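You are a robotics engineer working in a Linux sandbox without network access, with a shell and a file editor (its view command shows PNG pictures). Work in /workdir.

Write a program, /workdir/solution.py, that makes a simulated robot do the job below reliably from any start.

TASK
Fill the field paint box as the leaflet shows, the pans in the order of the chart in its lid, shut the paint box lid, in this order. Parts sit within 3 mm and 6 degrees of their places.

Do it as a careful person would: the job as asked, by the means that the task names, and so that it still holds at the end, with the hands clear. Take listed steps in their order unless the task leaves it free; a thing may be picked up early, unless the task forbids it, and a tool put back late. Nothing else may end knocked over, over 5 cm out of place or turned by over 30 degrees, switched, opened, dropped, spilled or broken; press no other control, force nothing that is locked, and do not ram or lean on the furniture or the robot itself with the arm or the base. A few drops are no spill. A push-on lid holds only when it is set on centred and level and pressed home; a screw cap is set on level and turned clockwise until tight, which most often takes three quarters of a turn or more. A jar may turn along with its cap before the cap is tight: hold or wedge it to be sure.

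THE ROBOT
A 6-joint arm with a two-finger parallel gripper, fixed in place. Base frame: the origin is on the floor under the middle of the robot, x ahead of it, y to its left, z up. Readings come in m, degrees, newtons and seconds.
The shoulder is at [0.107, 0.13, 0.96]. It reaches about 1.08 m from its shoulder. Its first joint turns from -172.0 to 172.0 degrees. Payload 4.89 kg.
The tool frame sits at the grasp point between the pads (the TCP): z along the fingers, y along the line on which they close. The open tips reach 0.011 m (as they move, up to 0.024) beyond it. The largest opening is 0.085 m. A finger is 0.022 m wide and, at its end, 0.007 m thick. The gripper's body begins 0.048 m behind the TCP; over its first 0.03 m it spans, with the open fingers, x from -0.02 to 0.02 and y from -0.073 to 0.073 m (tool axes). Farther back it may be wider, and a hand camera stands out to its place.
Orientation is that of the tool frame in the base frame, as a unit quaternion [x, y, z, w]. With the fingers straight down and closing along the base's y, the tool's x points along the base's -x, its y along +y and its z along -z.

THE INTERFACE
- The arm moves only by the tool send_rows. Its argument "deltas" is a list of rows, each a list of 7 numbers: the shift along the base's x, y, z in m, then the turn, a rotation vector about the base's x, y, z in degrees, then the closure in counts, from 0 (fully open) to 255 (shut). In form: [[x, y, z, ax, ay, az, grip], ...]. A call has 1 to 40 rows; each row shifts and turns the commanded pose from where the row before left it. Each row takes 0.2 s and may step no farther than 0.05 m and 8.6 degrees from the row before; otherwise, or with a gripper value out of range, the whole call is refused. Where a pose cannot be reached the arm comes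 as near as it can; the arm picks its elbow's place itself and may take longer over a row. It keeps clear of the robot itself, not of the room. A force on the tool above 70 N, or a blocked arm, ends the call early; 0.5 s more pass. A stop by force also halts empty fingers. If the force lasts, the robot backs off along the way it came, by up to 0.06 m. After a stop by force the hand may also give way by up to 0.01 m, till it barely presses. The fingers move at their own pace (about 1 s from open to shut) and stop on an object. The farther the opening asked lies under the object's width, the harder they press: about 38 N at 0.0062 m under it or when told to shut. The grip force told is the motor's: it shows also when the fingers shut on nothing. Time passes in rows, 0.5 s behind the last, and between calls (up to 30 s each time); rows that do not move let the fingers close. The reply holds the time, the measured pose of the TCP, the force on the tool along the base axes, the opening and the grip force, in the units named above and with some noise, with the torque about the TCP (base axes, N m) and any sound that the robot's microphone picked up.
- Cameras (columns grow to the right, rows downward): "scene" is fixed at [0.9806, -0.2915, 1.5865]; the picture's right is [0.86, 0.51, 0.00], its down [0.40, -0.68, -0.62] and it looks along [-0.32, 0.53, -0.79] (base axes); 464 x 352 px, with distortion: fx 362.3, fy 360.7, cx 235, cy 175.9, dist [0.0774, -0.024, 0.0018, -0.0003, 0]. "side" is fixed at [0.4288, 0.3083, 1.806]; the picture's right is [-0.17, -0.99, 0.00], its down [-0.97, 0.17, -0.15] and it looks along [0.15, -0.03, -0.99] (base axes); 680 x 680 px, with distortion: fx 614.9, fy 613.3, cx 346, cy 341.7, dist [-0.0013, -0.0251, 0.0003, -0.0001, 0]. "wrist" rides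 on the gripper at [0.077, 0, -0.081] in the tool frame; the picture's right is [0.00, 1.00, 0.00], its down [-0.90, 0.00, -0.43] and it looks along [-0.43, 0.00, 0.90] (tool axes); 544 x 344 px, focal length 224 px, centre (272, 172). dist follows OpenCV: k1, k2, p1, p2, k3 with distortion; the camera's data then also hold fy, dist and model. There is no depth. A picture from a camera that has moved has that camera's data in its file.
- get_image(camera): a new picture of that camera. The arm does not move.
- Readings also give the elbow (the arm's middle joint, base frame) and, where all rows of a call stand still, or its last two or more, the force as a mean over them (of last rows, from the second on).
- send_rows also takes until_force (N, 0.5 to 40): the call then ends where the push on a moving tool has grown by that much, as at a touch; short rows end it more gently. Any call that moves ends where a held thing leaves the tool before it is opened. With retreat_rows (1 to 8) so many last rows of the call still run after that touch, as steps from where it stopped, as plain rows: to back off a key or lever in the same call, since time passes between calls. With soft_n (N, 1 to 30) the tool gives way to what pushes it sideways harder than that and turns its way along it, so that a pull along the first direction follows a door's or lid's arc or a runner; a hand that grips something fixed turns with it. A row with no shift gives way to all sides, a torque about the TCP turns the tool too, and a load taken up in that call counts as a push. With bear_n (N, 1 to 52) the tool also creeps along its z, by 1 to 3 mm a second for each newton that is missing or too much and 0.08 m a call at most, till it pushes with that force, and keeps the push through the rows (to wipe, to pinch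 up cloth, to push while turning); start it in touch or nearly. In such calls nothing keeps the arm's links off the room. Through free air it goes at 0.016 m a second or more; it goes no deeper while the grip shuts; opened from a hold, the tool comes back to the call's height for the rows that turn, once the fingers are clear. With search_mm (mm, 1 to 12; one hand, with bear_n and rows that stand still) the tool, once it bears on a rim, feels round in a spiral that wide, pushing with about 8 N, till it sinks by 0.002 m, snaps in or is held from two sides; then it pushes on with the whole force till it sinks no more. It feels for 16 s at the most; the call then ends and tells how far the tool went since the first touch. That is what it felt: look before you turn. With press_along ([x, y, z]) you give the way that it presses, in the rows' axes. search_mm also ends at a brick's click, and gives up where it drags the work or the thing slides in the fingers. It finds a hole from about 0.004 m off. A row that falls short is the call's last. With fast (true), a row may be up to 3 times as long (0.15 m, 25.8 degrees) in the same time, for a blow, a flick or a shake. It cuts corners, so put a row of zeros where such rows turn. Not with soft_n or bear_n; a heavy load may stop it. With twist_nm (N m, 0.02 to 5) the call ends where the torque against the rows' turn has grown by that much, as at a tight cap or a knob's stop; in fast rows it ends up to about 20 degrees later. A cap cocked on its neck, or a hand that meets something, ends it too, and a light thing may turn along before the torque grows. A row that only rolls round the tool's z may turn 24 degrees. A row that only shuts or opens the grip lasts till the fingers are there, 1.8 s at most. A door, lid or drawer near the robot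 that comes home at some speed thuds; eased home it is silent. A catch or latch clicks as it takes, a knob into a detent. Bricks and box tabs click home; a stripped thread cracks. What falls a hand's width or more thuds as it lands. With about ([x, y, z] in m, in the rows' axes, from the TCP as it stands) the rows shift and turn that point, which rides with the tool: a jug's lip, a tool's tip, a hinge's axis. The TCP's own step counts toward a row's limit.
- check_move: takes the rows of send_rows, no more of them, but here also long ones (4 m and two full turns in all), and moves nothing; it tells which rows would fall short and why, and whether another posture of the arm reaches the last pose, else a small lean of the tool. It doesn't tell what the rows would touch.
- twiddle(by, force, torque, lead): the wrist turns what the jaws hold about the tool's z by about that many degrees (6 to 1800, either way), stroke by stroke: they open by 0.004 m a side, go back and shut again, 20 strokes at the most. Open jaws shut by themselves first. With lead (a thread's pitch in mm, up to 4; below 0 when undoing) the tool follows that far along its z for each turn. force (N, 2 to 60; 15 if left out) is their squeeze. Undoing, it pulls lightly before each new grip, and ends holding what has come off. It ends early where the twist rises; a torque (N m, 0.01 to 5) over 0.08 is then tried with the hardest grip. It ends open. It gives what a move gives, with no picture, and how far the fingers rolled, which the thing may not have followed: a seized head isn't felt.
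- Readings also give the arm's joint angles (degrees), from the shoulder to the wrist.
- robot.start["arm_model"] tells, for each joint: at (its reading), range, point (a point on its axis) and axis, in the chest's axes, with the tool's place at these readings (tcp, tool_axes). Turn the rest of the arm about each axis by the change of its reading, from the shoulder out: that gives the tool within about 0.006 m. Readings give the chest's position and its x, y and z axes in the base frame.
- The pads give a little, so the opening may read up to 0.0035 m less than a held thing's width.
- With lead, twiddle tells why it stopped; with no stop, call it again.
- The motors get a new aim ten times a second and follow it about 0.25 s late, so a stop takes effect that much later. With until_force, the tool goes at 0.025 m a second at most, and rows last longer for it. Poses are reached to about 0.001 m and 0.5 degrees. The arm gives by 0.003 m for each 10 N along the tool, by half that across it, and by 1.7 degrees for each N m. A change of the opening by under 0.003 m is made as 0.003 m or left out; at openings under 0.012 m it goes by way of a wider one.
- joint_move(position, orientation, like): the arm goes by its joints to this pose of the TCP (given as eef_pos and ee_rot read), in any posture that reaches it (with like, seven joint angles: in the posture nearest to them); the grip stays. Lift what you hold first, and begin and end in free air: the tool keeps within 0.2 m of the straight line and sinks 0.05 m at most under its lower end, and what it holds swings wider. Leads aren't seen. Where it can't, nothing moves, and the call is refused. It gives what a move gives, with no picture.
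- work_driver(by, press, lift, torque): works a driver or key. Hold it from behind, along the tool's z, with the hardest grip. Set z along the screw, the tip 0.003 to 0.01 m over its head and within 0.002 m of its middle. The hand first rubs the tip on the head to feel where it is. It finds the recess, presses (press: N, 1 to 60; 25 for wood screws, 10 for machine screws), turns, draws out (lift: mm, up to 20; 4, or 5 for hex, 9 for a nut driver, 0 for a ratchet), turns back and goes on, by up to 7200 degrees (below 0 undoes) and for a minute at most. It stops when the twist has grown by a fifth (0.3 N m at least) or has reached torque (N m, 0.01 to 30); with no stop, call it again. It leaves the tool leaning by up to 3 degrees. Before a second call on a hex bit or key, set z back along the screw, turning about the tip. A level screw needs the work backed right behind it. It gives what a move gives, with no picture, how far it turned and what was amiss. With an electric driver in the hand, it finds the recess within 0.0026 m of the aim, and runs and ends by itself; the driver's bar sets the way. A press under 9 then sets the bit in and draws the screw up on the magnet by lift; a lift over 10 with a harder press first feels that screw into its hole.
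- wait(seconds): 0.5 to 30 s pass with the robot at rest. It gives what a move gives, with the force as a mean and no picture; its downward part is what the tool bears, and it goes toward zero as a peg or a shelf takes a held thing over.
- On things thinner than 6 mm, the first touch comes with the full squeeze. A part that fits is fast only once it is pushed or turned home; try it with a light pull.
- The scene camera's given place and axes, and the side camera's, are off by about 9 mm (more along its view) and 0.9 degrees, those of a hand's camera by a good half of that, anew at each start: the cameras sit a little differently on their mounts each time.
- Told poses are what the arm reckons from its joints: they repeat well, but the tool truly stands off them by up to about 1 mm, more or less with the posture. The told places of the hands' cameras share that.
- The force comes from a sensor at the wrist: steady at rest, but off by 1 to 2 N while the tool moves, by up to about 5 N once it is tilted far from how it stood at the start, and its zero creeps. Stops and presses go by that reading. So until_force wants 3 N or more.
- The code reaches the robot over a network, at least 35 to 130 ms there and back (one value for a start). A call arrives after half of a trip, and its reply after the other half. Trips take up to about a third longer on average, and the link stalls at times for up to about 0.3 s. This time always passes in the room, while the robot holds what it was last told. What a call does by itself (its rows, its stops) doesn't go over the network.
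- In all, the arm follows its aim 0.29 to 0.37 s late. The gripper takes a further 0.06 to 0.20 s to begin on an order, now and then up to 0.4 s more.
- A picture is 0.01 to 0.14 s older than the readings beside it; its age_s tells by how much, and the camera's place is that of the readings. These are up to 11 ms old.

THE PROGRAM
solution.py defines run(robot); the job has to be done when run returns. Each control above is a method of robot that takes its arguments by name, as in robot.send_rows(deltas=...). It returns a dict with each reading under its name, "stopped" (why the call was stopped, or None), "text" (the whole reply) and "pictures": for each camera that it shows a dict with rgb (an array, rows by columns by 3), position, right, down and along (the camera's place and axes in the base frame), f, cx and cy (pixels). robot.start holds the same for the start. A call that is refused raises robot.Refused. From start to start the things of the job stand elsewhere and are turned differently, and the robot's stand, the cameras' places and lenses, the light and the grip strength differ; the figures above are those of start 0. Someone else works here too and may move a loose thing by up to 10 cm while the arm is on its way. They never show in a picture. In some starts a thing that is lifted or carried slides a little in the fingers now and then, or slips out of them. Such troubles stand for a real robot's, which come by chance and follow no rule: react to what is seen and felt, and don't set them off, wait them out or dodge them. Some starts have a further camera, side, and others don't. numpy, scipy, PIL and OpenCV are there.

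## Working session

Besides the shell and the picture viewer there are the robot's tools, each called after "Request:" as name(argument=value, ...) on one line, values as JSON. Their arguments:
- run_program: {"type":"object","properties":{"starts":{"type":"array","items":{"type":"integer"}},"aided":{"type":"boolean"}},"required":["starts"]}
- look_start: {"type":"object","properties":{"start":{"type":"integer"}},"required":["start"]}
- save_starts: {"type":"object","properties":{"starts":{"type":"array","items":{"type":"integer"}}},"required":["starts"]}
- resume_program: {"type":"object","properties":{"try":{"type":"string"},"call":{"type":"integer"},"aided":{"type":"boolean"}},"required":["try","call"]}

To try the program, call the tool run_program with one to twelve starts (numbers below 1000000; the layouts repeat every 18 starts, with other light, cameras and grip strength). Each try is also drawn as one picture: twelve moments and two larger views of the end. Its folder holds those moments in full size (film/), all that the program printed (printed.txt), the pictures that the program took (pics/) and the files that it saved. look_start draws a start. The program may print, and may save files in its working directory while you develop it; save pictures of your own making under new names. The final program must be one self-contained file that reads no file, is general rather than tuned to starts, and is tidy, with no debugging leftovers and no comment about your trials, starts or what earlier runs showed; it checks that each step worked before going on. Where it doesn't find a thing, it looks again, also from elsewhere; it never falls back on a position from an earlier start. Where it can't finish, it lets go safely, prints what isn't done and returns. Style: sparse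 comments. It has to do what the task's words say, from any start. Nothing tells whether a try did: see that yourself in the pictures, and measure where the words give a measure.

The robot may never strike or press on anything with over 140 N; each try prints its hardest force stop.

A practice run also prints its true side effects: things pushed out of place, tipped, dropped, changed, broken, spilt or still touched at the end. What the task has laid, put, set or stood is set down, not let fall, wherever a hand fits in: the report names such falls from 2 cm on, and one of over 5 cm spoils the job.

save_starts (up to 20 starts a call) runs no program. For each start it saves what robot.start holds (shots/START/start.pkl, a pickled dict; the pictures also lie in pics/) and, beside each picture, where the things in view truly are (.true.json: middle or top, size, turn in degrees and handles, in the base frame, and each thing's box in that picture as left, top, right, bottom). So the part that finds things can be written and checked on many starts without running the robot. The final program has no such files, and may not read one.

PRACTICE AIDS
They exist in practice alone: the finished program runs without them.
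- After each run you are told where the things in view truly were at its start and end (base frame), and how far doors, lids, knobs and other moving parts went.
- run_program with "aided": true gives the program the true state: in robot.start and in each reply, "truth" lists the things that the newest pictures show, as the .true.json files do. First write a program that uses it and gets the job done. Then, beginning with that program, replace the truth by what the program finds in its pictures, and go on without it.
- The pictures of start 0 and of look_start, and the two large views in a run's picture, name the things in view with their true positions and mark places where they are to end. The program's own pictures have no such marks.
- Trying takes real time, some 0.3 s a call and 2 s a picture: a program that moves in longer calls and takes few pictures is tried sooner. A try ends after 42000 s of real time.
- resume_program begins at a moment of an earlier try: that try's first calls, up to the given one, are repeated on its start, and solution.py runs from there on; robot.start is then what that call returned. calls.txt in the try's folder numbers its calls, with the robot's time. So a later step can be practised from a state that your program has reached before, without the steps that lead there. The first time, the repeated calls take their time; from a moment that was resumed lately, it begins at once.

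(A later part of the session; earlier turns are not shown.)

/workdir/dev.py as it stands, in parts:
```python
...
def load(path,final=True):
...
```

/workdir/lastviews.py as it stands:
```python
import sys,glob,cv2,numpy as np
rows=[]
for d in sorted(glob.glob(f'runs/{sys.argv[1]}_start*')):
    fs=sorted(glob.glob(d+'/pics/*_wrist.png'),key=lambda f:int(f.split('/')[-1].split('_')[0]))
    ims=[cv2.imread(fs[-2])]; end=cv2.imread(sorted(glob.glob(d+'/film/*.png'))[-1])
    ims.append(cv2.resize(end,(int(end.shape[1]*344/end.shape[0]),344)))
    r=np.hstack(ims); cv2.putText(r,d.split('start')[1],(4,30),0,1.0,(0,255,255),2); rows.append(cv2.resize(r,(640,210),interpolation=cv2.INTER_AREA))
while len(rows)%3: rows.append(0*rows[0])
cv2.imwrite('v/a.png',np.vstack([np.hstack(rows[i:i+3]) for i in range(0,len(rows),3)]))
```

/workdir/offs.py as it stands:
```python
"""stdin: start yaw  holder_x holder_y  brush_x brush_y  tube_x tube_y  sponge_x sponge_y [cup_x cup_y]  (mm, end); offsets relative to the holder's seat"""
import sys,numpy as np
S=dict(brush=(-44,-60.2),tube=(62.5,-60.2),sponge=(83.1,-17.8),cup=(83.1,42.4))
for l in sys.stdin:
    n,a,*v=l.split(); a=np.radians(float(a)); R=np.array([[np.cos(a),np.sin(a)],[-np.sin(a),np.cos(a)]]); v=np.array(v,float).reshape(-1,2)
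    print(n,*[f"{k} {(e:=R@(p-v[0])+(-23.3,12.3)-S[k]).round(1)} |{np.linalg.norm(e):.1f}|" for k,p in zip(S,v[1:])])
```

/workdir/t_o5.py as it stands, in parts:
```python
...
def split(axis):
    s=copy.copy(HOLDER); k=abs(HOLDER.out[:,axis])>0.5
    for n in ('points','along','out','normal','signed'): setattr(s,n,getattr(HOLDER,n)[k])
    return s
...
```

Request:
run_program(starts=[1032,1045,1046,1047,1048,1049,1055,1057,1058,1060,1061,1062])

```text
start 1032: the program ran to its end; ended at 1559 s after 653 calls; force stops 0; side effects: none; picture: runs/035_start1032/film.png
truly, at the start (base frame, m): pan holder middle [0.578, 0.549, 0.768], turned -45.0 degrees; paint pan middle [0.455, 0.658, 0.746], turned -60.0 degrees; paint pan middle [0.754, 0.069, 0.757], turned -45.0 degrees; paint pan middle [0.771, 0.412, 0.757], turned 49.0 degrees; paint pan middle [0.623, 0.183, 0.757], turned 4.0 degrees; paint pan middle [1.001, 0.081, 0.746], turned 156.0 degrees; paint pan middle [0.499, 0.421, 0.757], turned -134.0 degrees; paint pan middle [0.705, 0.021, 0.75], turned -160.0 degrees; paint pan middle [0.316, 0.5, 0.746], turned -109.0 degrees; paint pan middle [0.823, 0.366, 0.757], turned 100.0 degrees; paint pan middle [0.691, 0.51, 0.757], turned -57.0 degrees; paint pan middle [0.425, 0.457, 0.757], turned -128.0 degrees; paint pan middle [0.913, 0.144, 0.757], turned -118.0 degrees; travel brush middle [0.931, 0.238, 0.762], turned -45.0 degrees; gouache tube middle [0.835, 0.214, 0.757], turned -45.0 degrees; small sponge middle [0.889, -0.002, 0.748], turned 111.0 degrees
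truly, at the end (base frame, m): pan holder middle [0.652, 0.324, 0.764], turned -45.0 degrees; paint pan middle [0.627, 0.391, 0.764], turned -45.0 degrees; paint pan middle [0.646, 0.373, 0.764], turned -45.0 degrees; paint pan middle [0.664, 0.354, 0.764], turned 135.0 degrees; paint pan middle [0.682, 0.336, 0.764], turned -45.0 degrees; paint pan middle [0.7, 0.317, 0.764], turned 135.0 degrees; paint pan middle [0.719, 0.298, 0.764], turned 135.0 degrees; paint pan middle [0.584, 0.35, 0.764], turned -46.0 degrees; paint pan middle [0.603, 0.331, 0.764], turned -46.0 degrees; paint pan middle [0.622, 0.312, 0.764], turned 134.0 degrees; paint pan middle [0.64, 0.294, 0.764], turned -46.0 degrees; paint pan middle [0.658, 0.275, 0.764], turned 134.0 degrees; paint pan middle [0.677, 0.257, 0.764], turned 135.0 degrees; travel brush middle [0.587, 0.287, 0.761], turned -47.0 degrees; gouache tube middle [0.661, 0.212, 0.761], turned -45.0 degrees; small sponge middle [0.705, 0.227, 0.763], turned 135.0 degrees
The paint pan 3 is not stowed: it is not where it was
The box is filled and shut.

start 1045: the program ran to its end; ended at 1393 s after 656 calls; force stops 0; side effects: none; picture: runs/035_start1045/film.png
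truly, at the start (base frame, m): pan holder middle [0.648, 0.549, 0.768], turned -45.0 degrees; paint pan middle [0.473, 0.554, 0.746], turned 85.0 degrees; paint pan middle [0.785, 0.089, 0.757], turned -147.0 degrees; paint pan middle [0.863, 0.213, 0.757], turned -160.0 degrees; paint pan middle [0.886, 0.434, 0.754], turned -27.0 degrees; paint pan middle [0.91, -0.074, 0.746], turned -116.0 degrees; paint pan middle [0.385, 0.503, 0.746], turned 23.0 degrees; paint pan middle [1.026, 0.281, 0.757], turned 60.0 degrees; paint pan middle [0.605, 0.455, 0.757], turned 5.0 degrees; paint pan middle [0.942, 0.417, 0.746], turned -75.0 degrees; paint pan middle [0.655, 0.226, 0.757], turned 1.0 degrees; paint pan middle [0.511, 0.593, 0.75], turned 144.0 degrees; paint pan middle [0.897, 0.01, 0.757], turned 53.0 degrees; travel brush middle [1.002, 0.238, 0.762], turned -45.0 degrees; gouache tube middle [0.905, 0.179, 0.757], turned -121.0 degrees; small sponge middle [0.94, 0.119, 0.759], turned 38.0 degrees
truly, at the end (base frame, m): pan holder middle [0.723, 0.324, 0.764], turned -45.0 degrees; paint pan middle [0.697, 0.391, 0.764], turned 135.0 degrees; paint pan middle [0.716, 0.373, 0.764], turned -45.0 degrees; paint pan middle [0.735, 0.355, 0.764], turned -46.0 degrees; paint pan middle [0.753, 0.336, 0.764], turned 134.0 degrees; paint pan middle [0.772, 0.318, 0.764], turned -45.0 degrees; paint pan middle [0.79, 0.3, 0.764], turned -45.0 degrees; paint pan middle [0.656, 0.35, 0.764], turned 135.0 degrees; paint pan middle [0.673, 0.331, 0.764], turned 135.0 degrees; paint pan middle [0.692, 0.312, 0.764], turned -45.0 degrees; paint pan middle [0.71, 0.294, 0.764], turned -45.0 degrees; paint pan middle [0.728, 0.275, 0.764], turned 135.0 degrees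; paint pan middle [0.748, 0.256, 0.764], turned -45.0 degrees; travel brush middle [0.657, 0.286, 0.761], turned -46.0 degrees; gouache tube middle [0.733, 0.212, 0.761], turned -45.0 degrees; small sponge middle [0.776, 0.227, 0.763], turned -45.0 degrees
The box is filled and shut.

start 1046: the program ran to its end; ended at 1257 s after 610 calls; force stops 0; side effects: none; picture: runs/035_start1046/film.png
truly, at the start (base frame, m): pan holder middle [0.436, 0.62, 0.768], turned -45.0 degrees; paint pan middle [0.226, 0.626, 0.746], turned -150.0 degrees; paint pan middle [0.569, 0.102, 0.752], turned 112.0 degrees; paint pan middle [0.506, 0.534, 0.757], turned 164.0 degrees; paint pan middle [0.573, 0.223, 0.757], turned -87.0 degrees; paint pan middle [0.771, 0.075, 0.746], turned 55.0 degrees; paint pan middle [0.164, 0.585, 0.746], turned 176.0 degrees; paint pan middle [0.742, 0.221, 0.757], turned 157.0 degrees; paint pan middle [0.325, 0.477, 0.757], turned -90.0 degrees; paint pan middle [0.741, 0.482, 0.746], turned -138.0 degrees; paint pan middle [0.563, 0.552, 0.757], turned -36.0 degrees; paint pan middle [0.363, 0.546, 0.757], turned 74.0 degrees; paint pan middle [0.763, 0.175, 0.757], turned 105.0 degrees; travel brush middle [0.79, 0.309, 0.762], turned -45.0 degrees; gouache tube middle [0.681, 0.262, 0.757], turned -156.0 degrees; small sponge middle [0.812, 0.141, 0.748], turned -15.0 degrees
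truly, at the end (base frame, m): pan holder middle [0.51, 0.395, 0.764], turned -45.0 degrees; paint pan middle [0.484, 0.462, 0.764], turned -44.0 degrees; paint pan middle [0.503, 0.443, 0.764], turned 136.0 degrees; paint pan middle [0.522, 0.425, 0.764], turned -44.0 degrees; paint pan middle [0.541, 0.407, 0.764], turned -45.0 degrees; paint pan middle [0.559, 0.388, 0.764], turned 136.0 degrees; paint pan middle [0.578, 0.37, 0.764], turned 135.0 degrees; paint pan middle [0.442, 0.419, 0.764], turned 135.0 degrees; paint pan middle [0.461, 0.401, 0.764], turned -45.0 degrees; paint pan middle [0.48, 0.383, 0.764], turned -44.0 degrees; paint pan middle [0.499, 0.365, 0.764], turned -45.0 degrees; paint pan middle [0.517, 0.346, 0.764], turned -45.0 degrees; paint pan middle [0.536, 0.328, 0.764], turned 135.0 degrees; travel brush middle [0.445, 0.358, 0.761], turned -45.0 degrees; gouache tube middle [0.52, 0.283, 0.761], turned -45.0 degrees; small sponge middle [0.564, 0.298, 0.763], turned -45.0 degrees
The box is filled and shut.

start 1047: the program ran to its end; ended at 1194 s after 586 calls; force stops 0; side effects: none; picture: runs/035_start1047/film.png
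truly, at the start (base frame, m): pan holder middle [0.578, 0.549, 0.768], turned -45.0 degrees; paint pan middle [0.467, 0.444, 0.757], turned -45.0 degrees; paint pan middle [0.876, 0.244, 0.757], turned 65.0 degrees; paint pan middle [0.709, 0.493, 0.757], turned -6.0 degrees; paint pan middle [0.518, 0.289, 0.757], turned -130.0 degrees; paint pan middle [0.785, 0.037, 0.757], turned 22.0 degrees; paint pan middle [0.419, 0.416, 0.757], turned 146.0 degrees; paint pan middle [0.773, 0.115, 0.757], turned 47.0 degrees; paint pan middle [0.288, 0.521, 0.746], turned -139.0 degrees; paint pan middle [0.762, 0.204, 0.757], turned -144.0 degrees; paint pan middle [0.503, 0.38, 0.757], turned 25.0 degrees; paint pan middle [0.46, 0.503, 0.757], turned -45.0 degrees; paint pan middle [0.92, 0.172, 0.757], turned 97.0 degrees; travel brush middle [0.931, 0.238, 0.762], turned -45.0 degrees; gouache tube middle [0.991, 0.266, 0.747], turned -34.0 degrees; small sponge middle [0.845, -0.028, 0.748], turned -43.0 degrees
truly, at the end (base frame, m): pan holder middle [0.652, 0.323, 0.764], turned -45.0 degrees; paint pan middle [0.627, 0.39, 0.764], turned -45.0 degrees; paint pan middle [0.645, 0.372, 0.764], turned 135.0 degrees; paint pan middle [0.664, 0.354, 0.764], turned 135.0 degrees; paint pan middle [0.682, 0.335, 0.764], turned -46.0 degrees; paint pan middle [0.7, 0.317, 0.764], turned -45.0 degrees; paint pan middle [0.719, 0.298, 0.764], turned 135.0 degrees; paint pan middle [0.584, 0.348, 0.764], turned 135.0 degrees; paint pan middle [0.602, 0.33, 0.764], turned -45.0 degrees; paint pan middle [0.621, 0.312, 0.764], turned -45.0 degrees; paint pan middle [0.639, 0.293, 0.764], turned -45.0 degrees; paint pan middle [0.658, 0.275, 0.764], turned -45.0 degrees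; paint pan middle [0.677, 0.257, 0.764], turned 135.0 degrees; travel brush middle [0.586, 0.287, 0.761], turned -45.0 degrees; gouache tube middle [0.661, 0.212, 0.761], turned -45.0 degrees; small sponge middle [0.706, 0.227, 0.763], turned -46.0 degrees
The box is filled and shut.

start 1048: the program ran to its end; ended at 1073 s after 525 calls; force stops 0; side effects: none; picture: runs/035_start1048/film.png
truly, at the start (base frame, m): pan holder middle [0.726, -0.401, 0.768], turned -135.0 degrees; paint pan middle [0.739, -0.248, 0.752], turned 5.0 degrees; paint pan middle [0.28, -0.638, 0.757], turned -159.0 degrees; paint pan middle [0.303, -0.489, 0.757], turned -146.0 degrees; paint pan middle [0.579, -0.639, 0.757], turned -171.0 degrees; paint pan middle [0.185, -0.579, 0.757], turned 158.0 degrees; paint pan middle [0.613, -0.21, 0.757], turned -135.0 degrees; paint pan middle [0.375, -0.706, 0.757], turned -113.0 degrees; paint pan middle [0.571, -0.252, 0.757], turned -135.0 degrees; paint pan middle [0.38, -0.619, 0.757], turned -75.0 degrees; paint pan middle [0.298, -0.55, 0.757], turned 99.0 degrees; paint pan middle [0.675, -0.313, 0.757], turned 34.0 degrees; paint pan middle [0.287, -0.86, 0.746], turned -45.0 degrees; travel brush middle [0.415, -0.754, 0.762], turned -135.0 degrees; gouache tube middle [0.315, -0.688, 0.757], turned 74.0 degrees; small sponge middle [0.215, -0.744, 0.748], turned 152.0 degrees
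truly, at the end (base frame, m): pan holder middle [0.501, -0.475, 0.764], turned -135.0 degrees; paint pan middle [0.568, -0.45, 0.764], turned 45.0 degrees; paint pan middle [0.549, -0.468, 0.764], turned -135.0 degrees; paint pan middle [0.531, -0.487, 0.764], turned -135.0 degrees; paint pan middle [0.512, -0.506, 0.764], turned -135.0 degrees; paint pan middle [0.494, -0.524, 0.764], turned -135.0 degrees; paint pan middle [0.476, -0.542, 0.764], turned -135.0 degrees; paint pan middle [0.526, -0.408, 0.764], turned -135.0 degrees; paint pan middle [0.507, -0.426, 0.764], turned -135.0 degrees; paint pan middle [0.489, -0.445, 0.764], turned 45.0 degrees; paint pan middle [0.47, -0.463, 0.764], turned -135.0 degrees; paint pan middle [0.451, -0.482, 0.764], turned 45.0 degrees; paint pan middle [0.433, -0.501, 0.764], turned -135.0 degrees; travel brush middle [0.465, -0.41, 0.761], turned -135.0 degrees; gouache tube middle [0.389, -0.485, 0.761], turned -135.0 degrees; small sponge middle [0.404, -0.529, 0.763], turned 45.0 degrees
The box is filled and shut.

start 1049: the program ran to its end; ended at 1143 s after 557 calls; force stops 0; side effects: none; picture: runs/035_start1049/film.png
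truly, at the start (base frame, m): pan holder middle [0.472, 0.655, 0.768], turned -45.0 degrees; paint pan middle [0.343, 0.655, 0.757], turned -143.0 degrees; paint pan middle [0.673, 0.25, 0.757], turned -105.0 degrees; paint pan middle [0.382, 0.433, 0.757], turned -72.0 degrees; paint pan middle [0.48, 0.309, 0.757], turned -135.0 degrees; paint pan middle [0.945, 0.235, 0.746], turned -43.0 degrees; paint pan middle [0.221, 0.572, 0.752], turned 64.0 degrees; paint pan middle [0.81, 0.299, 0.757], turned -145.0 degrees; paint pan middle [0.36, 0.493, 0.757], turned 78.0 degrees; paint pan middle [0.688, 0.494, 0.757], turned 46.0 degrees; paint pan middle [0.61, 0.629, 0.757], turned -173.0 degrees; paint pan middle [0.274, 0.601, 0.757], turned -125.0 degrees; paint pan middle [0.843, 0.112, 0.746], turned -38.0 degrees; travel brush middle [0.825, 0.344, 0.762], turned -45.0 degrees; gouache tube middle [0.732, 0.289, 0.757], turned -26.0 degrees; small sponge middle [0.92, 0.335, 0.757], turned 102.0 degrees
truly, at the end (base frame, m): pan holder middle [0.546, 0.431, 0.764], turned -45.0 degrees; paint pan middle [0.521, 0.498, 0.764], turned -45.0 degrees; paint pan middle [0.539, 0.48, 0.764], turned -45.0 degrees; paint pan middle [0.558, 0.461, 0.764], turned -45.0 degrees; paint pan middle [0.576, 0.443, 0.764], turned -45.0 degrees; paint pan middle [0.594, 0.423, 0.764], turned -45.0 degrees; paint pan middle [0.613, 0.405, 0.764], turned -45.0 degrees; paint pan middle [0.478, 0.455, 0.764], turned -45.0 degrees; paint pan middle [0.497, 0.437, 0.764], turned 134.0 degrees; paint pan middle [0.516, 0.419, 0.764], turned 134.0 degrees; paint pan middle [0.534, 0.4, 0.764], turned 135.0 degrees; paint pan middle [0.552, 0.382, 0.764], turned 135.0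 degrees; paint pan middle [0.571, 0.363, 0.764], turned -45.0 degrees; travel brush middle [0.48, 0.393, 0.761], turned -45.0 degrees; gouache tube middle [0.555, 0.318, 0.761], turned -46.0 degrees; small sponge middle [0.6, 0.333, 0.763], turned -45.0 degrees
The box is filled and shut.

start 1055: the program ran to its end; ended at 1247 s after 636 calls; force stops 0; side effects: none; picture: runs/035_start1055/film.png
truly, at the start (base frame, m): pan holder middle [0.747, 0.48, 0.768], turned -90.0 degrees; paint pan middle [0.718, 0.608, 0.75], turned -106.0 degrees; paint pan middle [0.499, -0.012, 0.757], turned -62.0 degrees; paint pan middle [0.742, 0.121, 0.757], turned 18.0 degrees; paint pan middle [0.514, 0.11, 0.757], turned -136.0 degrees; paint pan middle [0.559, -0.108, 0.752], turned -168.0 degrees; paint pan middle [0.617, 0.63, 0.746], turned -2.0 degrees; paint pan middle [0.618, 0.024, 0.757], turned 5.0 degrees; paint pan middle [0.512, 0.476, 0.757], turned -172.0 degrees; paint pan middle [0.798, 0.27, 0.757], turned 10.0 degrees; paint pan middle [0.515, 0.355, 0.757], turned 50.0 degrees; paint pan middle [0.609, 0.572, 0.757], turned 138.0 degrees; paint pan middle [0.847, -0.046, 0.75], turned 176.0 degrees; travel brush middle [0.777, 0.01, 0.762], turned -90.0 degrees; gouache tube middle [0.653, 0.015, 0.757], turned -90.0 degrees; small sponge middle [0.73, -0.073, 0.759], turned 88.0 degrees
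truly, at the end (base frame, m): pan holder middle [0.64, 0.269, 0.764], turned -90.0 degrees; paint pan middle [0.669, 0.335, 0.764], turned -90.0 degrees; paint pan middle [0.669, 0.309, 0.764], turned 90.0 degrees; paint pan middle [0.67, 0.282, 0.764], turned 90.0 degrees; paint pan middle [0.669, 0.256, 0.764], turned -90.0 degrees; paint pan middle [0.67, 0.23, 0.764], turned -90.0 degrees; paint pan middle [0.67, 0.204, 0.764], turned -90.0 degrees; paint pan middle [0.609, 0.335, 0.764], turned 90.0 degrees; paint pan middle [0.61, 0.309, 0.764], turned -90.0 degrees; paint pan middle [0.61, 0.282, 0.764], turned 90.0 degrees; paint pan middle [0.609, 0.256, 0.764], turned 90.0 degrees; paint pan middle [0.61, 0.23, 0.764], turned 90.0 degrees; paint pan middle [0.61, 0.204, 0.764], turned -90.0 degrees; travel brush middle [0.568, 0.29, 0.761], turned -90.0 degrees; gouache tube middle [0.568, 0.183, 0.761], turned -90.0 degrees; small sponge middle [0.61, 0.162, 0.763], turned 90.0 degrees
The box is filled and shut.

start 1057: the program ran to its end; ended at 1113 s after 555 calls; force stops 0; side effects: none; picture: runs/035_start1057/film.png
truly, at the start (base frame, m): pan holder middle [0.542, 0.514, 0.768], turned -45.0 degrees; paint pan middle [0.42, 0.57, 0.75], turned -68.0 degrees; paint pan middle [0.771, 0.079, 0.757], turned -104.0 degrees; paint pan middle [0.479, 0.354, 0.757], turned 109.0 degrees; paint pan middle [0.582, 0.141, 0.757], turned -28.0 degrees; paint pan middle [0.817, -0.121, 0.746], turned -175.0 degrees; paint pan middle [0.255, 0.489, 0.746], turned -148.0 degrees; paint pan middle [0.902, 0.26, 0.757], turned 83.0 degrees; paint pan middle [0.392, 0.34, 0.757], turned 103.0 degrees; paint pan middle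 [0.845, 0.279, 0.757], turned 121.0 degrees; paint pan middle [0.43, 0.291, 0.757], turned 66.0 degrees; paint pan middle [0.302, 0.515, 0.746], turned 86.0 degrees; paint pan middle [0.779, 0.003, 0.757], turned -65.0 degrees; travel brush middle [0.896, 0.203, 0.762], turned -45.0 degrees; gouache tube middle [0.826, 0.149, 0.757], turned 84.0 degrees; small sponge middle [0.856, -0.042, 0.748], turned -9.0 degrees
truly, at the end (base frame, m): pan holder middle [0.616, 0.289, 0.764], turned -45.0 degrees; paint pan middle [0.592, 0.356, 0.764], turned -45.0 degrees; paint pan middle [0.61, 0.338, 0.764], turned -45.0 degrees; paint pan middle [0.628, 0.319, 0.764], turned 135.0 degrees; paint pan middle [0.647, 0.301, 0.764], turned -47.0 degrees; paint pan middle [0.665, 0.283, 0.764], turned 135.0 degrees; paint pan middle [0.684, 0.264, 0.764], turned 135.0 degrees; paint pan middle [0.549, 0.313, 0.764], turned 135.0 degrees; paint pan middle [0.568, 0.295, 0.764], turned 135.0 degrees; paint pan middle [0.586, 0.278, 0.764], turned 135.0 degrees; paint pan middle [0.604, 0.258, 0.764], turned 136.0 degrees; paint pan middle [0.623, 0.24, 0.764], turned 134.0 degrees; paint pan middle [0.642, 0.221, 0.764], turned -45.0 degrees; travel brush middle [0.551, 0.252, 0.761], turned -45.0 degrees; gouache tube middle [0.626, 0.176, 0.761], turned -45.0 degrees; small sponge middle [0.67, 0.192, 0.763], turned -45.0 degrees
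The box is filled and shut.

start 1058: the program ran to its end; ended at 1289 s after 634 calls; force stops 0; side effects: none; picture: runs/035_start1058/film.png
truly, at the start (base frame, m): pan holder middle [0.578, 0.549, 0.768], turned -45.0 degrees; paint pan middle [0.454, 0.536, 0.757], turned -110.0 degrees; paint pan middle [0.874, 0.238, 0.757], turned -38.0 degrees; paint pan middle [0.69, 0.506, 0.757], turned 56.0 degrees; paint pan middle [0.7, 0.115, 0.757], turned -2.0 degrees; paint pan middle [1.05, 0.177, 0.746], turned -45.0 degrees; paint pan middle [0.336, 0.507, 0.746], turned 133.0 degrees; paint pan middle [0.804, 0.118, 0.757], turned -45.0 degrees; paint pan middle [0.472, 0.382, 0.757], turned 43.0 degrees; paint pan middle [0.856, 0.358, 0.757], turned 100.0 degrees; paint pan middle [0.518, 0.279, 0.757], turned -5.0 degrees; paint pan middle [0.382, 0.572, 0.746], turned -102.0 degrees; paint pan middle [1.017, 0.253, 0.746], turned 113.0 degrees; travel brush middle [0.931, 0.238, 0.762], turned -45.0 degrees; gouache tube middle [0.822, 0.187, 0.757], turned 85.0 degrees; small sponge middle [0.894, 0.014, 0.748], turned 153.0 degrees
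truly, at the end (base frame, m): pan holder middle [0.652, 0.323, 0.764], turned -45.0 degrees; paint pan middle [0.626, 0.391, 0.764], turned -45.0 degrees; paint pan middle [0.645, 0.372, 0.764], turned -45.0 degrees; paint pan middle [0.664, 0.354, 0.764], turned 135.0 degrees; paint pan middle [0.682, 0.335, 0.764], turned -45.0 degrees; paint pan middle [0.701, 0.316, 0.764], turned -45.0 degrees; paint pan middle [0.719, 0.298, 0.764], turned 135.0 degrees; paint pan middle [0.585, 0.348, 0.764], turned -45.0 degrees; paint pan middle [0.603, 0.33, 0.764], turned 134.0 degrees; paint pan middle [0.64, 0.293, 0.764], turned -45.0 degrees; paint pan middle [0.658, 0.275, 0.764], turned 135.0 degrees; paint pan middle [0.677, 0.256, 0.764], turned 135.0 degrees; travel brush middle [0.585, 0.287, 0.761], turned -47.0 degrees; gouache tube middle [0.662, 0.212, 0.761], turned -46.0 degrees; small sponge middle [0.706, 0.228, 0.763], turned 135.0 degrees; water cup middle [0.747, 0.27, 0.764], turned 114.0 degrees
The box is filled and shut.

start 1060: the program ran to its end; ended at 1151 s after 591 calls; force stops 0; side effects: none; picture: runs/035_start1060/film.png
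truly, at the start (base frame, m): pan holder middle [0.507, 0.62, 0.768], turned -45.0 degrees; paint pan middle [0.357, 0.669, 0.746], turned 42.0 degrees; paint pan middle [0.684, 0.139, 0.757], turned -45.0 degrees; paint pan middle [0.444, 0.444, 0.757], turned -157.0 degrees; paint pan middle [0.775, 0.386, 0.757], turned -33.0 degrees; paint pan middle [0.858, 0.169, 0.757], turned 22.0 degrees; paint pan middle [0.292, 0.534, 0.757], turned 54.0 degrees; paint pan middle [0.621, 0.118, 0.752], turned -38.0 degrees; paint pan middle [0.359, 0.465, 0.757], turned -45.0 degrees; paint pan middle [0.639, 0.197, 0.757], turned -135.0 degrees; paint pan middle [0.611, 0.567, 0.757], turned -110.0 degrees; paint pan middle [0.366, 0.523, 0.757], turned -89.0 degrees; paint pan middle [0.849, 0.069, 0.746], turned 167.0 degrees; travel brush middle [0.861, 0.309, 0.762], turned -45.0 degrees; gouache tube middle [0.729, 0.226, 0.757], turned 20.0 degrees; small sponge middle [0.943, 0.309, 0.757], turned -95.0 degrees
truly, at the end (base frame, m): pan holder middle [0.581, 0.394, 0.764], turned -45.0 degrees; paint pan middle [0.556, 0.461, 0.764], turned 135.0 degrees; paint pan middle [0.575, 0.443, 0.764], turned -46.0 degrees; paint pan middle [0.594, 0.424, 0.764], turned -45.0 degrees; paint pan middle [0.612, 0.406, 0.764], turned -46.0 degrees; paint pan middle [0.63, 0.388, 0.764], turned -45.0 degrees; paint pan middle [0.648, 0.369, 0.764], turned -45.0 degrees; paint pan middle [0.514, 0.42, 0.764], turned -45.0 degrees; paint pan middle [0.532, 0.401, 0.764], turned -46.0 degrees; paint pan middle [0.551, 0.382, 0.764], turned -46.0 degrees; paint pan middle [0.569, 0.364, 0.764], turned -46.0 degrees; paint pan middle [0.588, 0.345, 0.764], turned 135.0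 degrees; paint pan middle [0.607, 0.327, 0.764], turned 135.0 degrees; travel brush middle [0.515, 0.357, 0.761], turned -44.0 degrees; gouache tube middle [0.591, 0.283, 0.761], turned -46.0 degrees; small sponge middle [0.635, 0.298, 0.763], turned 134.0 degrees
The box is filled and shut.

start 1061: the program ran to its end; ended at 1146 s after 555 calls; force stops 0; side effects: none; picture: runs/035_start1061/film.png
truly, at the start (base frame, m): pan holder middle [0.542, 0.655, 0.768], turned -45.0 degrees; paint pan middle [0.407, 0.684, 0.753], turned 75.0 degrees; paint pan middle [0.729, 0.146, 0.757], turned -128.0 degrees; paint pan middle [0.496, 0.483, 0.757], turned -3.0 degrees; paint pan middle [0.736, 0.298, 0.757], turned -157.0 degrees; paint pan middle [0.989, 0.31, 0.757], turned -12.0 degrees; paint pan middle [0.27, 0.607, 0.746], turned -145.0 degrees; paint pan middle [0.872, 0.319, 0.757], turned -37.0 degrees; paint pan middle [0.424, 0.501, 0.757], turned 50.0 degrees; paint pan middle [0.835, 0.466, 0.757], turned 178.0 degrees; paint pan middle [0.755, 0.549, 0.757], turned 165.0 degrees; paint pan middle [0.45, 0.625, 0.757], turned -103.0 degrees; paint pan middle [0.842, 0.07, 0.746], turned 113.0 degrees; travel brush middle [0.896, 0.344, 0.762], turned -45.0 degrees; gouache tube middle [0.8, 0.275, 0.757], turned -157.0 degrees; small sponge middle [0.921, 0.204, 0.756], turned -169.0 degrees
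truly, at the end (base frame, m): pan holder middle [0.616, 0.43, 0.764], turned -45.0 degrees; paint pan middle [0.591, 0.498, 0.764], turned 135.0 degrees; paint pan middle [0.61, 0.48, 0.764], turned -45.0 degrees; paint pan middle [0.629, 0.46, 0.764], turned -45.0 degrees; paint pan middle [0.647, 0.442, 0.764], turned -44.0 degrees; paint pan middle [0.665, 0.424, 0.764], turned -45.0 degrees; paint pan middle [0.683, 0.405, 0.764], turned 135.0 degrees; paint pan middle [0.549, 0.456, 0.764], turned 135.0 degrees; paint pan middle [0.568, 0.437, 0.764], turned 135.0 degrees; paint pan middle [0.587, 0.418, 0.764], turned -45.0 degrees; paint pan middle [0.604, 0.401, 0.764], turned 135.0 degrees; paint pan middle [0.623, 0.382, 0.764], turned 135.0 degrees; paint pan middle [0.641, 0.363, 0.764], turned 135.0 degrees; travel brush middle [0.55, 0.393, 0.761], turned -45.0 degrees; gouache tube middle [0.626, 0.318, 0.761], turned -45.0 degrees; small sponge middle [0.67, 0.333, 0.763], turned 135.0 degrees
The box is filled and shut.

start 1062: the program ran to its end; ended at 1123 s after 572 calls; force stops 0; side effects: none; picture: runs/035_start1062/film.png
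truly, at the start (base frame, m): pan holder middle [0.578, 0.479, 0.768], turned -45.0 degrees; paint pan middle [0.435, 0.383, 0.757], turned 131.0 degrees; paint pan middle [0.726, -0.029, 0.757], turned -24.0 degrees; paint pan middle [0.486, 0.233, 0.757], turned -62.0 degrees; paint pan middle [0.574, 0.16, 0.757], turned -75.0 degrees; paint pan middle [0.799, -0.086, 0.757], turned 61.0 degrees; paint pan middle [0.356, 0.385, 0.757], turned -9.0 degrees; paint pan middle [0.989, 0.202, 0.746], turned -135.0 degrees; paint pan middle [0.427, 0.297, 0.757], turned 72.0 degrees; paint pan middle [0.945, 0.269, 0.746], turned -46.0 degrees; paint pan middle [0.485, 0.619, 0.746], turned 37.0 degrees; paint pan middle [0.803, -0.018, 0.757], turned -157.0 degrees; travel brush middle [0.931, 0.168, 0.762], turned -45.0 degrees; gouache tube middle [0.863, 0.123, 0.757], turned -96.0 degrees; small sponge middle [1.002, 0.061, 0.755], turned 62.0 degrees; water cup middle [0.537, 0.388, 0.76], turned -45.0 degrees
truly, at the end (base frame, m): pan holder middle [0.652, 0.253, 0.764], turned -45.0 degrees; paint pan middle [0.626, 0.32, 0.764], turned 135.0 degrees; paint pan middle [0.645, 0.302, 0.764], turned 136.0 degrees; paint pan middle [0.664, 0.283, 0.764], turned -45.0 degrees; paint pan middle [0.682, 0.264, 0.764], turned -45.0 degrees; paint pan middle [0.7, 0.246, 0.764], turned 135.0 degrees; paint pan middle [0.719, 0.228, 0.764], turned -45.0 degrees; paint pan middle [0.584, 0.277, 0.764], turned -45.0 degrees; paint pan middle [0.603, 0.259, 0.764], turned 135.0 degrees; paint pan middle [0.621, 0.241, 0.764], turned -44.0 degrees; paint pan middle [0.659, 0.204, 0.764], turned -45.0 degrees; paint pan middle [0.677, 0.185, 0.764], turned 135.0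 degrees; travel brush middle [0.586, 0.216, 0.761], turned -46.0 degrees; gouache tube middle [0.661, 0.142, 0.761], turned -45.0 degrees; small sponge middle [0.706, 0.157, 0.763], turned -45.0 degrees; water cup middle [0.748, 0.2, 0.764], turned -78.0 degrees
The box is filled and shut.
```

```bash
cd /workdir; cmp solution.py final_candidate5.py && echo same; python offs.py <<'EOF'
1032 -45 652 324 587 287 661 212 705 227
1045 -45 723 324 657 286 733 212 776 227
1046 -45 510 395 445 358 520 283 564 298
1047 -45 652 323 586 287 661 212 706 227
1048 -135 501 -475 465 -410 389 -485 404 -529
1049 -45 546 431 480 393 555 318 600 333
1055 -90 640 269 568 290 568 183 610 162
1057 -45 616 289 551 252 626 176 670 192
1058 -45 652 323 585 287 662 212 706 228 747 270
1060 -45 581 394 515 357 591 283 635 298
1061 -45 616 430 550 393 626 318 670 333
1062 -45 652 253 586 216 661 142 706 157 748 200
EOF
timeout 200 python lastviews.py 035; cat > t_tl.py <<'EOF'
import glob,json,os,sys,numpy as np
run,hx,hy,a,lo,hi=sys.argv[1],*map(float,sys.argv[2:])
c,s=np.cos(np.radians(a)),np.sin(np.radians(a)); R=np.array([[c,-s],[s,c]]); o=np.array([hx,hy])+R@[235.4,-119.9]
out=[]
for f in sorted(glob.glob(f'/workdir/runs/{run}/pics/*_wrist.json'),key=lambda f:int(os.path.basename(f).split('_')[0])):
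    n=int(os.path.basename(f).split('_')[0]); j=json.load(open(f))
    if not lo<=n<=hi: continue
    p=1000*np.array(j['position']); al=np.array(j['along']); t=p+al*(757-p[2])/al[2]
    w=R.T@(t[:2]-o); out.append(f"{n}:({w[0]:.0f},{w[1]:.0f},{p[2]-751:.0f})")
print(' '.join(out))
EOF
python t_tl.py 035_start1032 578 549 -45 110 215
```

```text
same
1032 brush [0.9 0.4] |1.0| tube [-0.2 -0.3] |0.4| sponge [-0.3 -1. ] |1.1|
1045 brush [ 0.9 -1. ] |1.4| tube [0.5 0.4] |0.6| sponge [-0.3 -1. ] |1.1|
1046 brush [0.9 0.4] |1.0| tube [0.5 0.4] |0.6| sponge [ 0.4 -0.3] |0.5|
1047 brush [-0.5  0.4] |0.6| tube [-0.9  0.4] |1.0| sponge [-0.3  0.4] |0.5|
1048 brush [0.2 1.1] |1.1| tube [0.5 0.4] |0.6| sponge [ 0.4 -0.3] |0.5|
1049 brush [ 0.9 -1. ] |1.4| tube [ 0.5 -1. ] |1.1| sponge [ 1.1 -1. ] |1.5|
1055 brush [-0.3  0.5] |0.6| tube [0.2 0.5] |0.5| sponge [0.6 0.1] |0.6|
1057 brush [0.9 0.4] |1.0| tube [ 1.2 -0.3] |1.2| sponge [ 0.4 -0.3] |0.5|
1058 brush [-1.2 -0.3] |1.3| tube [-0.2  1.1] |1.1| sponge [-1.   1.1] |1.5| cup [-1.7 -0.4] |1.8|
1060 brush [ 0.2 -0.3] |0.4| tube [-0.2  1.1] |1.1| sponge [-0.3  0.4] |0.5|
1061 brush [ 0.2 -0.3] |0.4| tube [0.5 0.4] |0.6| sponge [ 0.4 -0.3] |0.5|
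1062 brush [ 0.2 -0.3] |0.4| tube [-0.9  0.4] |1.0| sponge [-0.3  0.4] |0.5| cup [-1.   0.3] |1.1|
111:(241,-96,143) 115:(255,-96,112) 119:(-49,41,136) 129:(-56,41,151) 132:(228,-175,92) 135:(226,-169,129) 139:(246,-129,166) 143:(238,-145,126) 147:(229,-89,59) 156:(228,-99,136) 158:(227,-103,136) 162:(-84,155,153) 164:(-4,135,194) 166:(78,154,220) 168:(-3,161,149) 170:(-3,159,217) 176:(-4,188,90) 184:(-3,160,216) 186:(-4,160,149) 192:(-4,187,91) 198:(-4,160,216) 200:(-4,161,150) 205:(-4,188,90) 212:(-4,160,217) 214:(-4,160,149)
```

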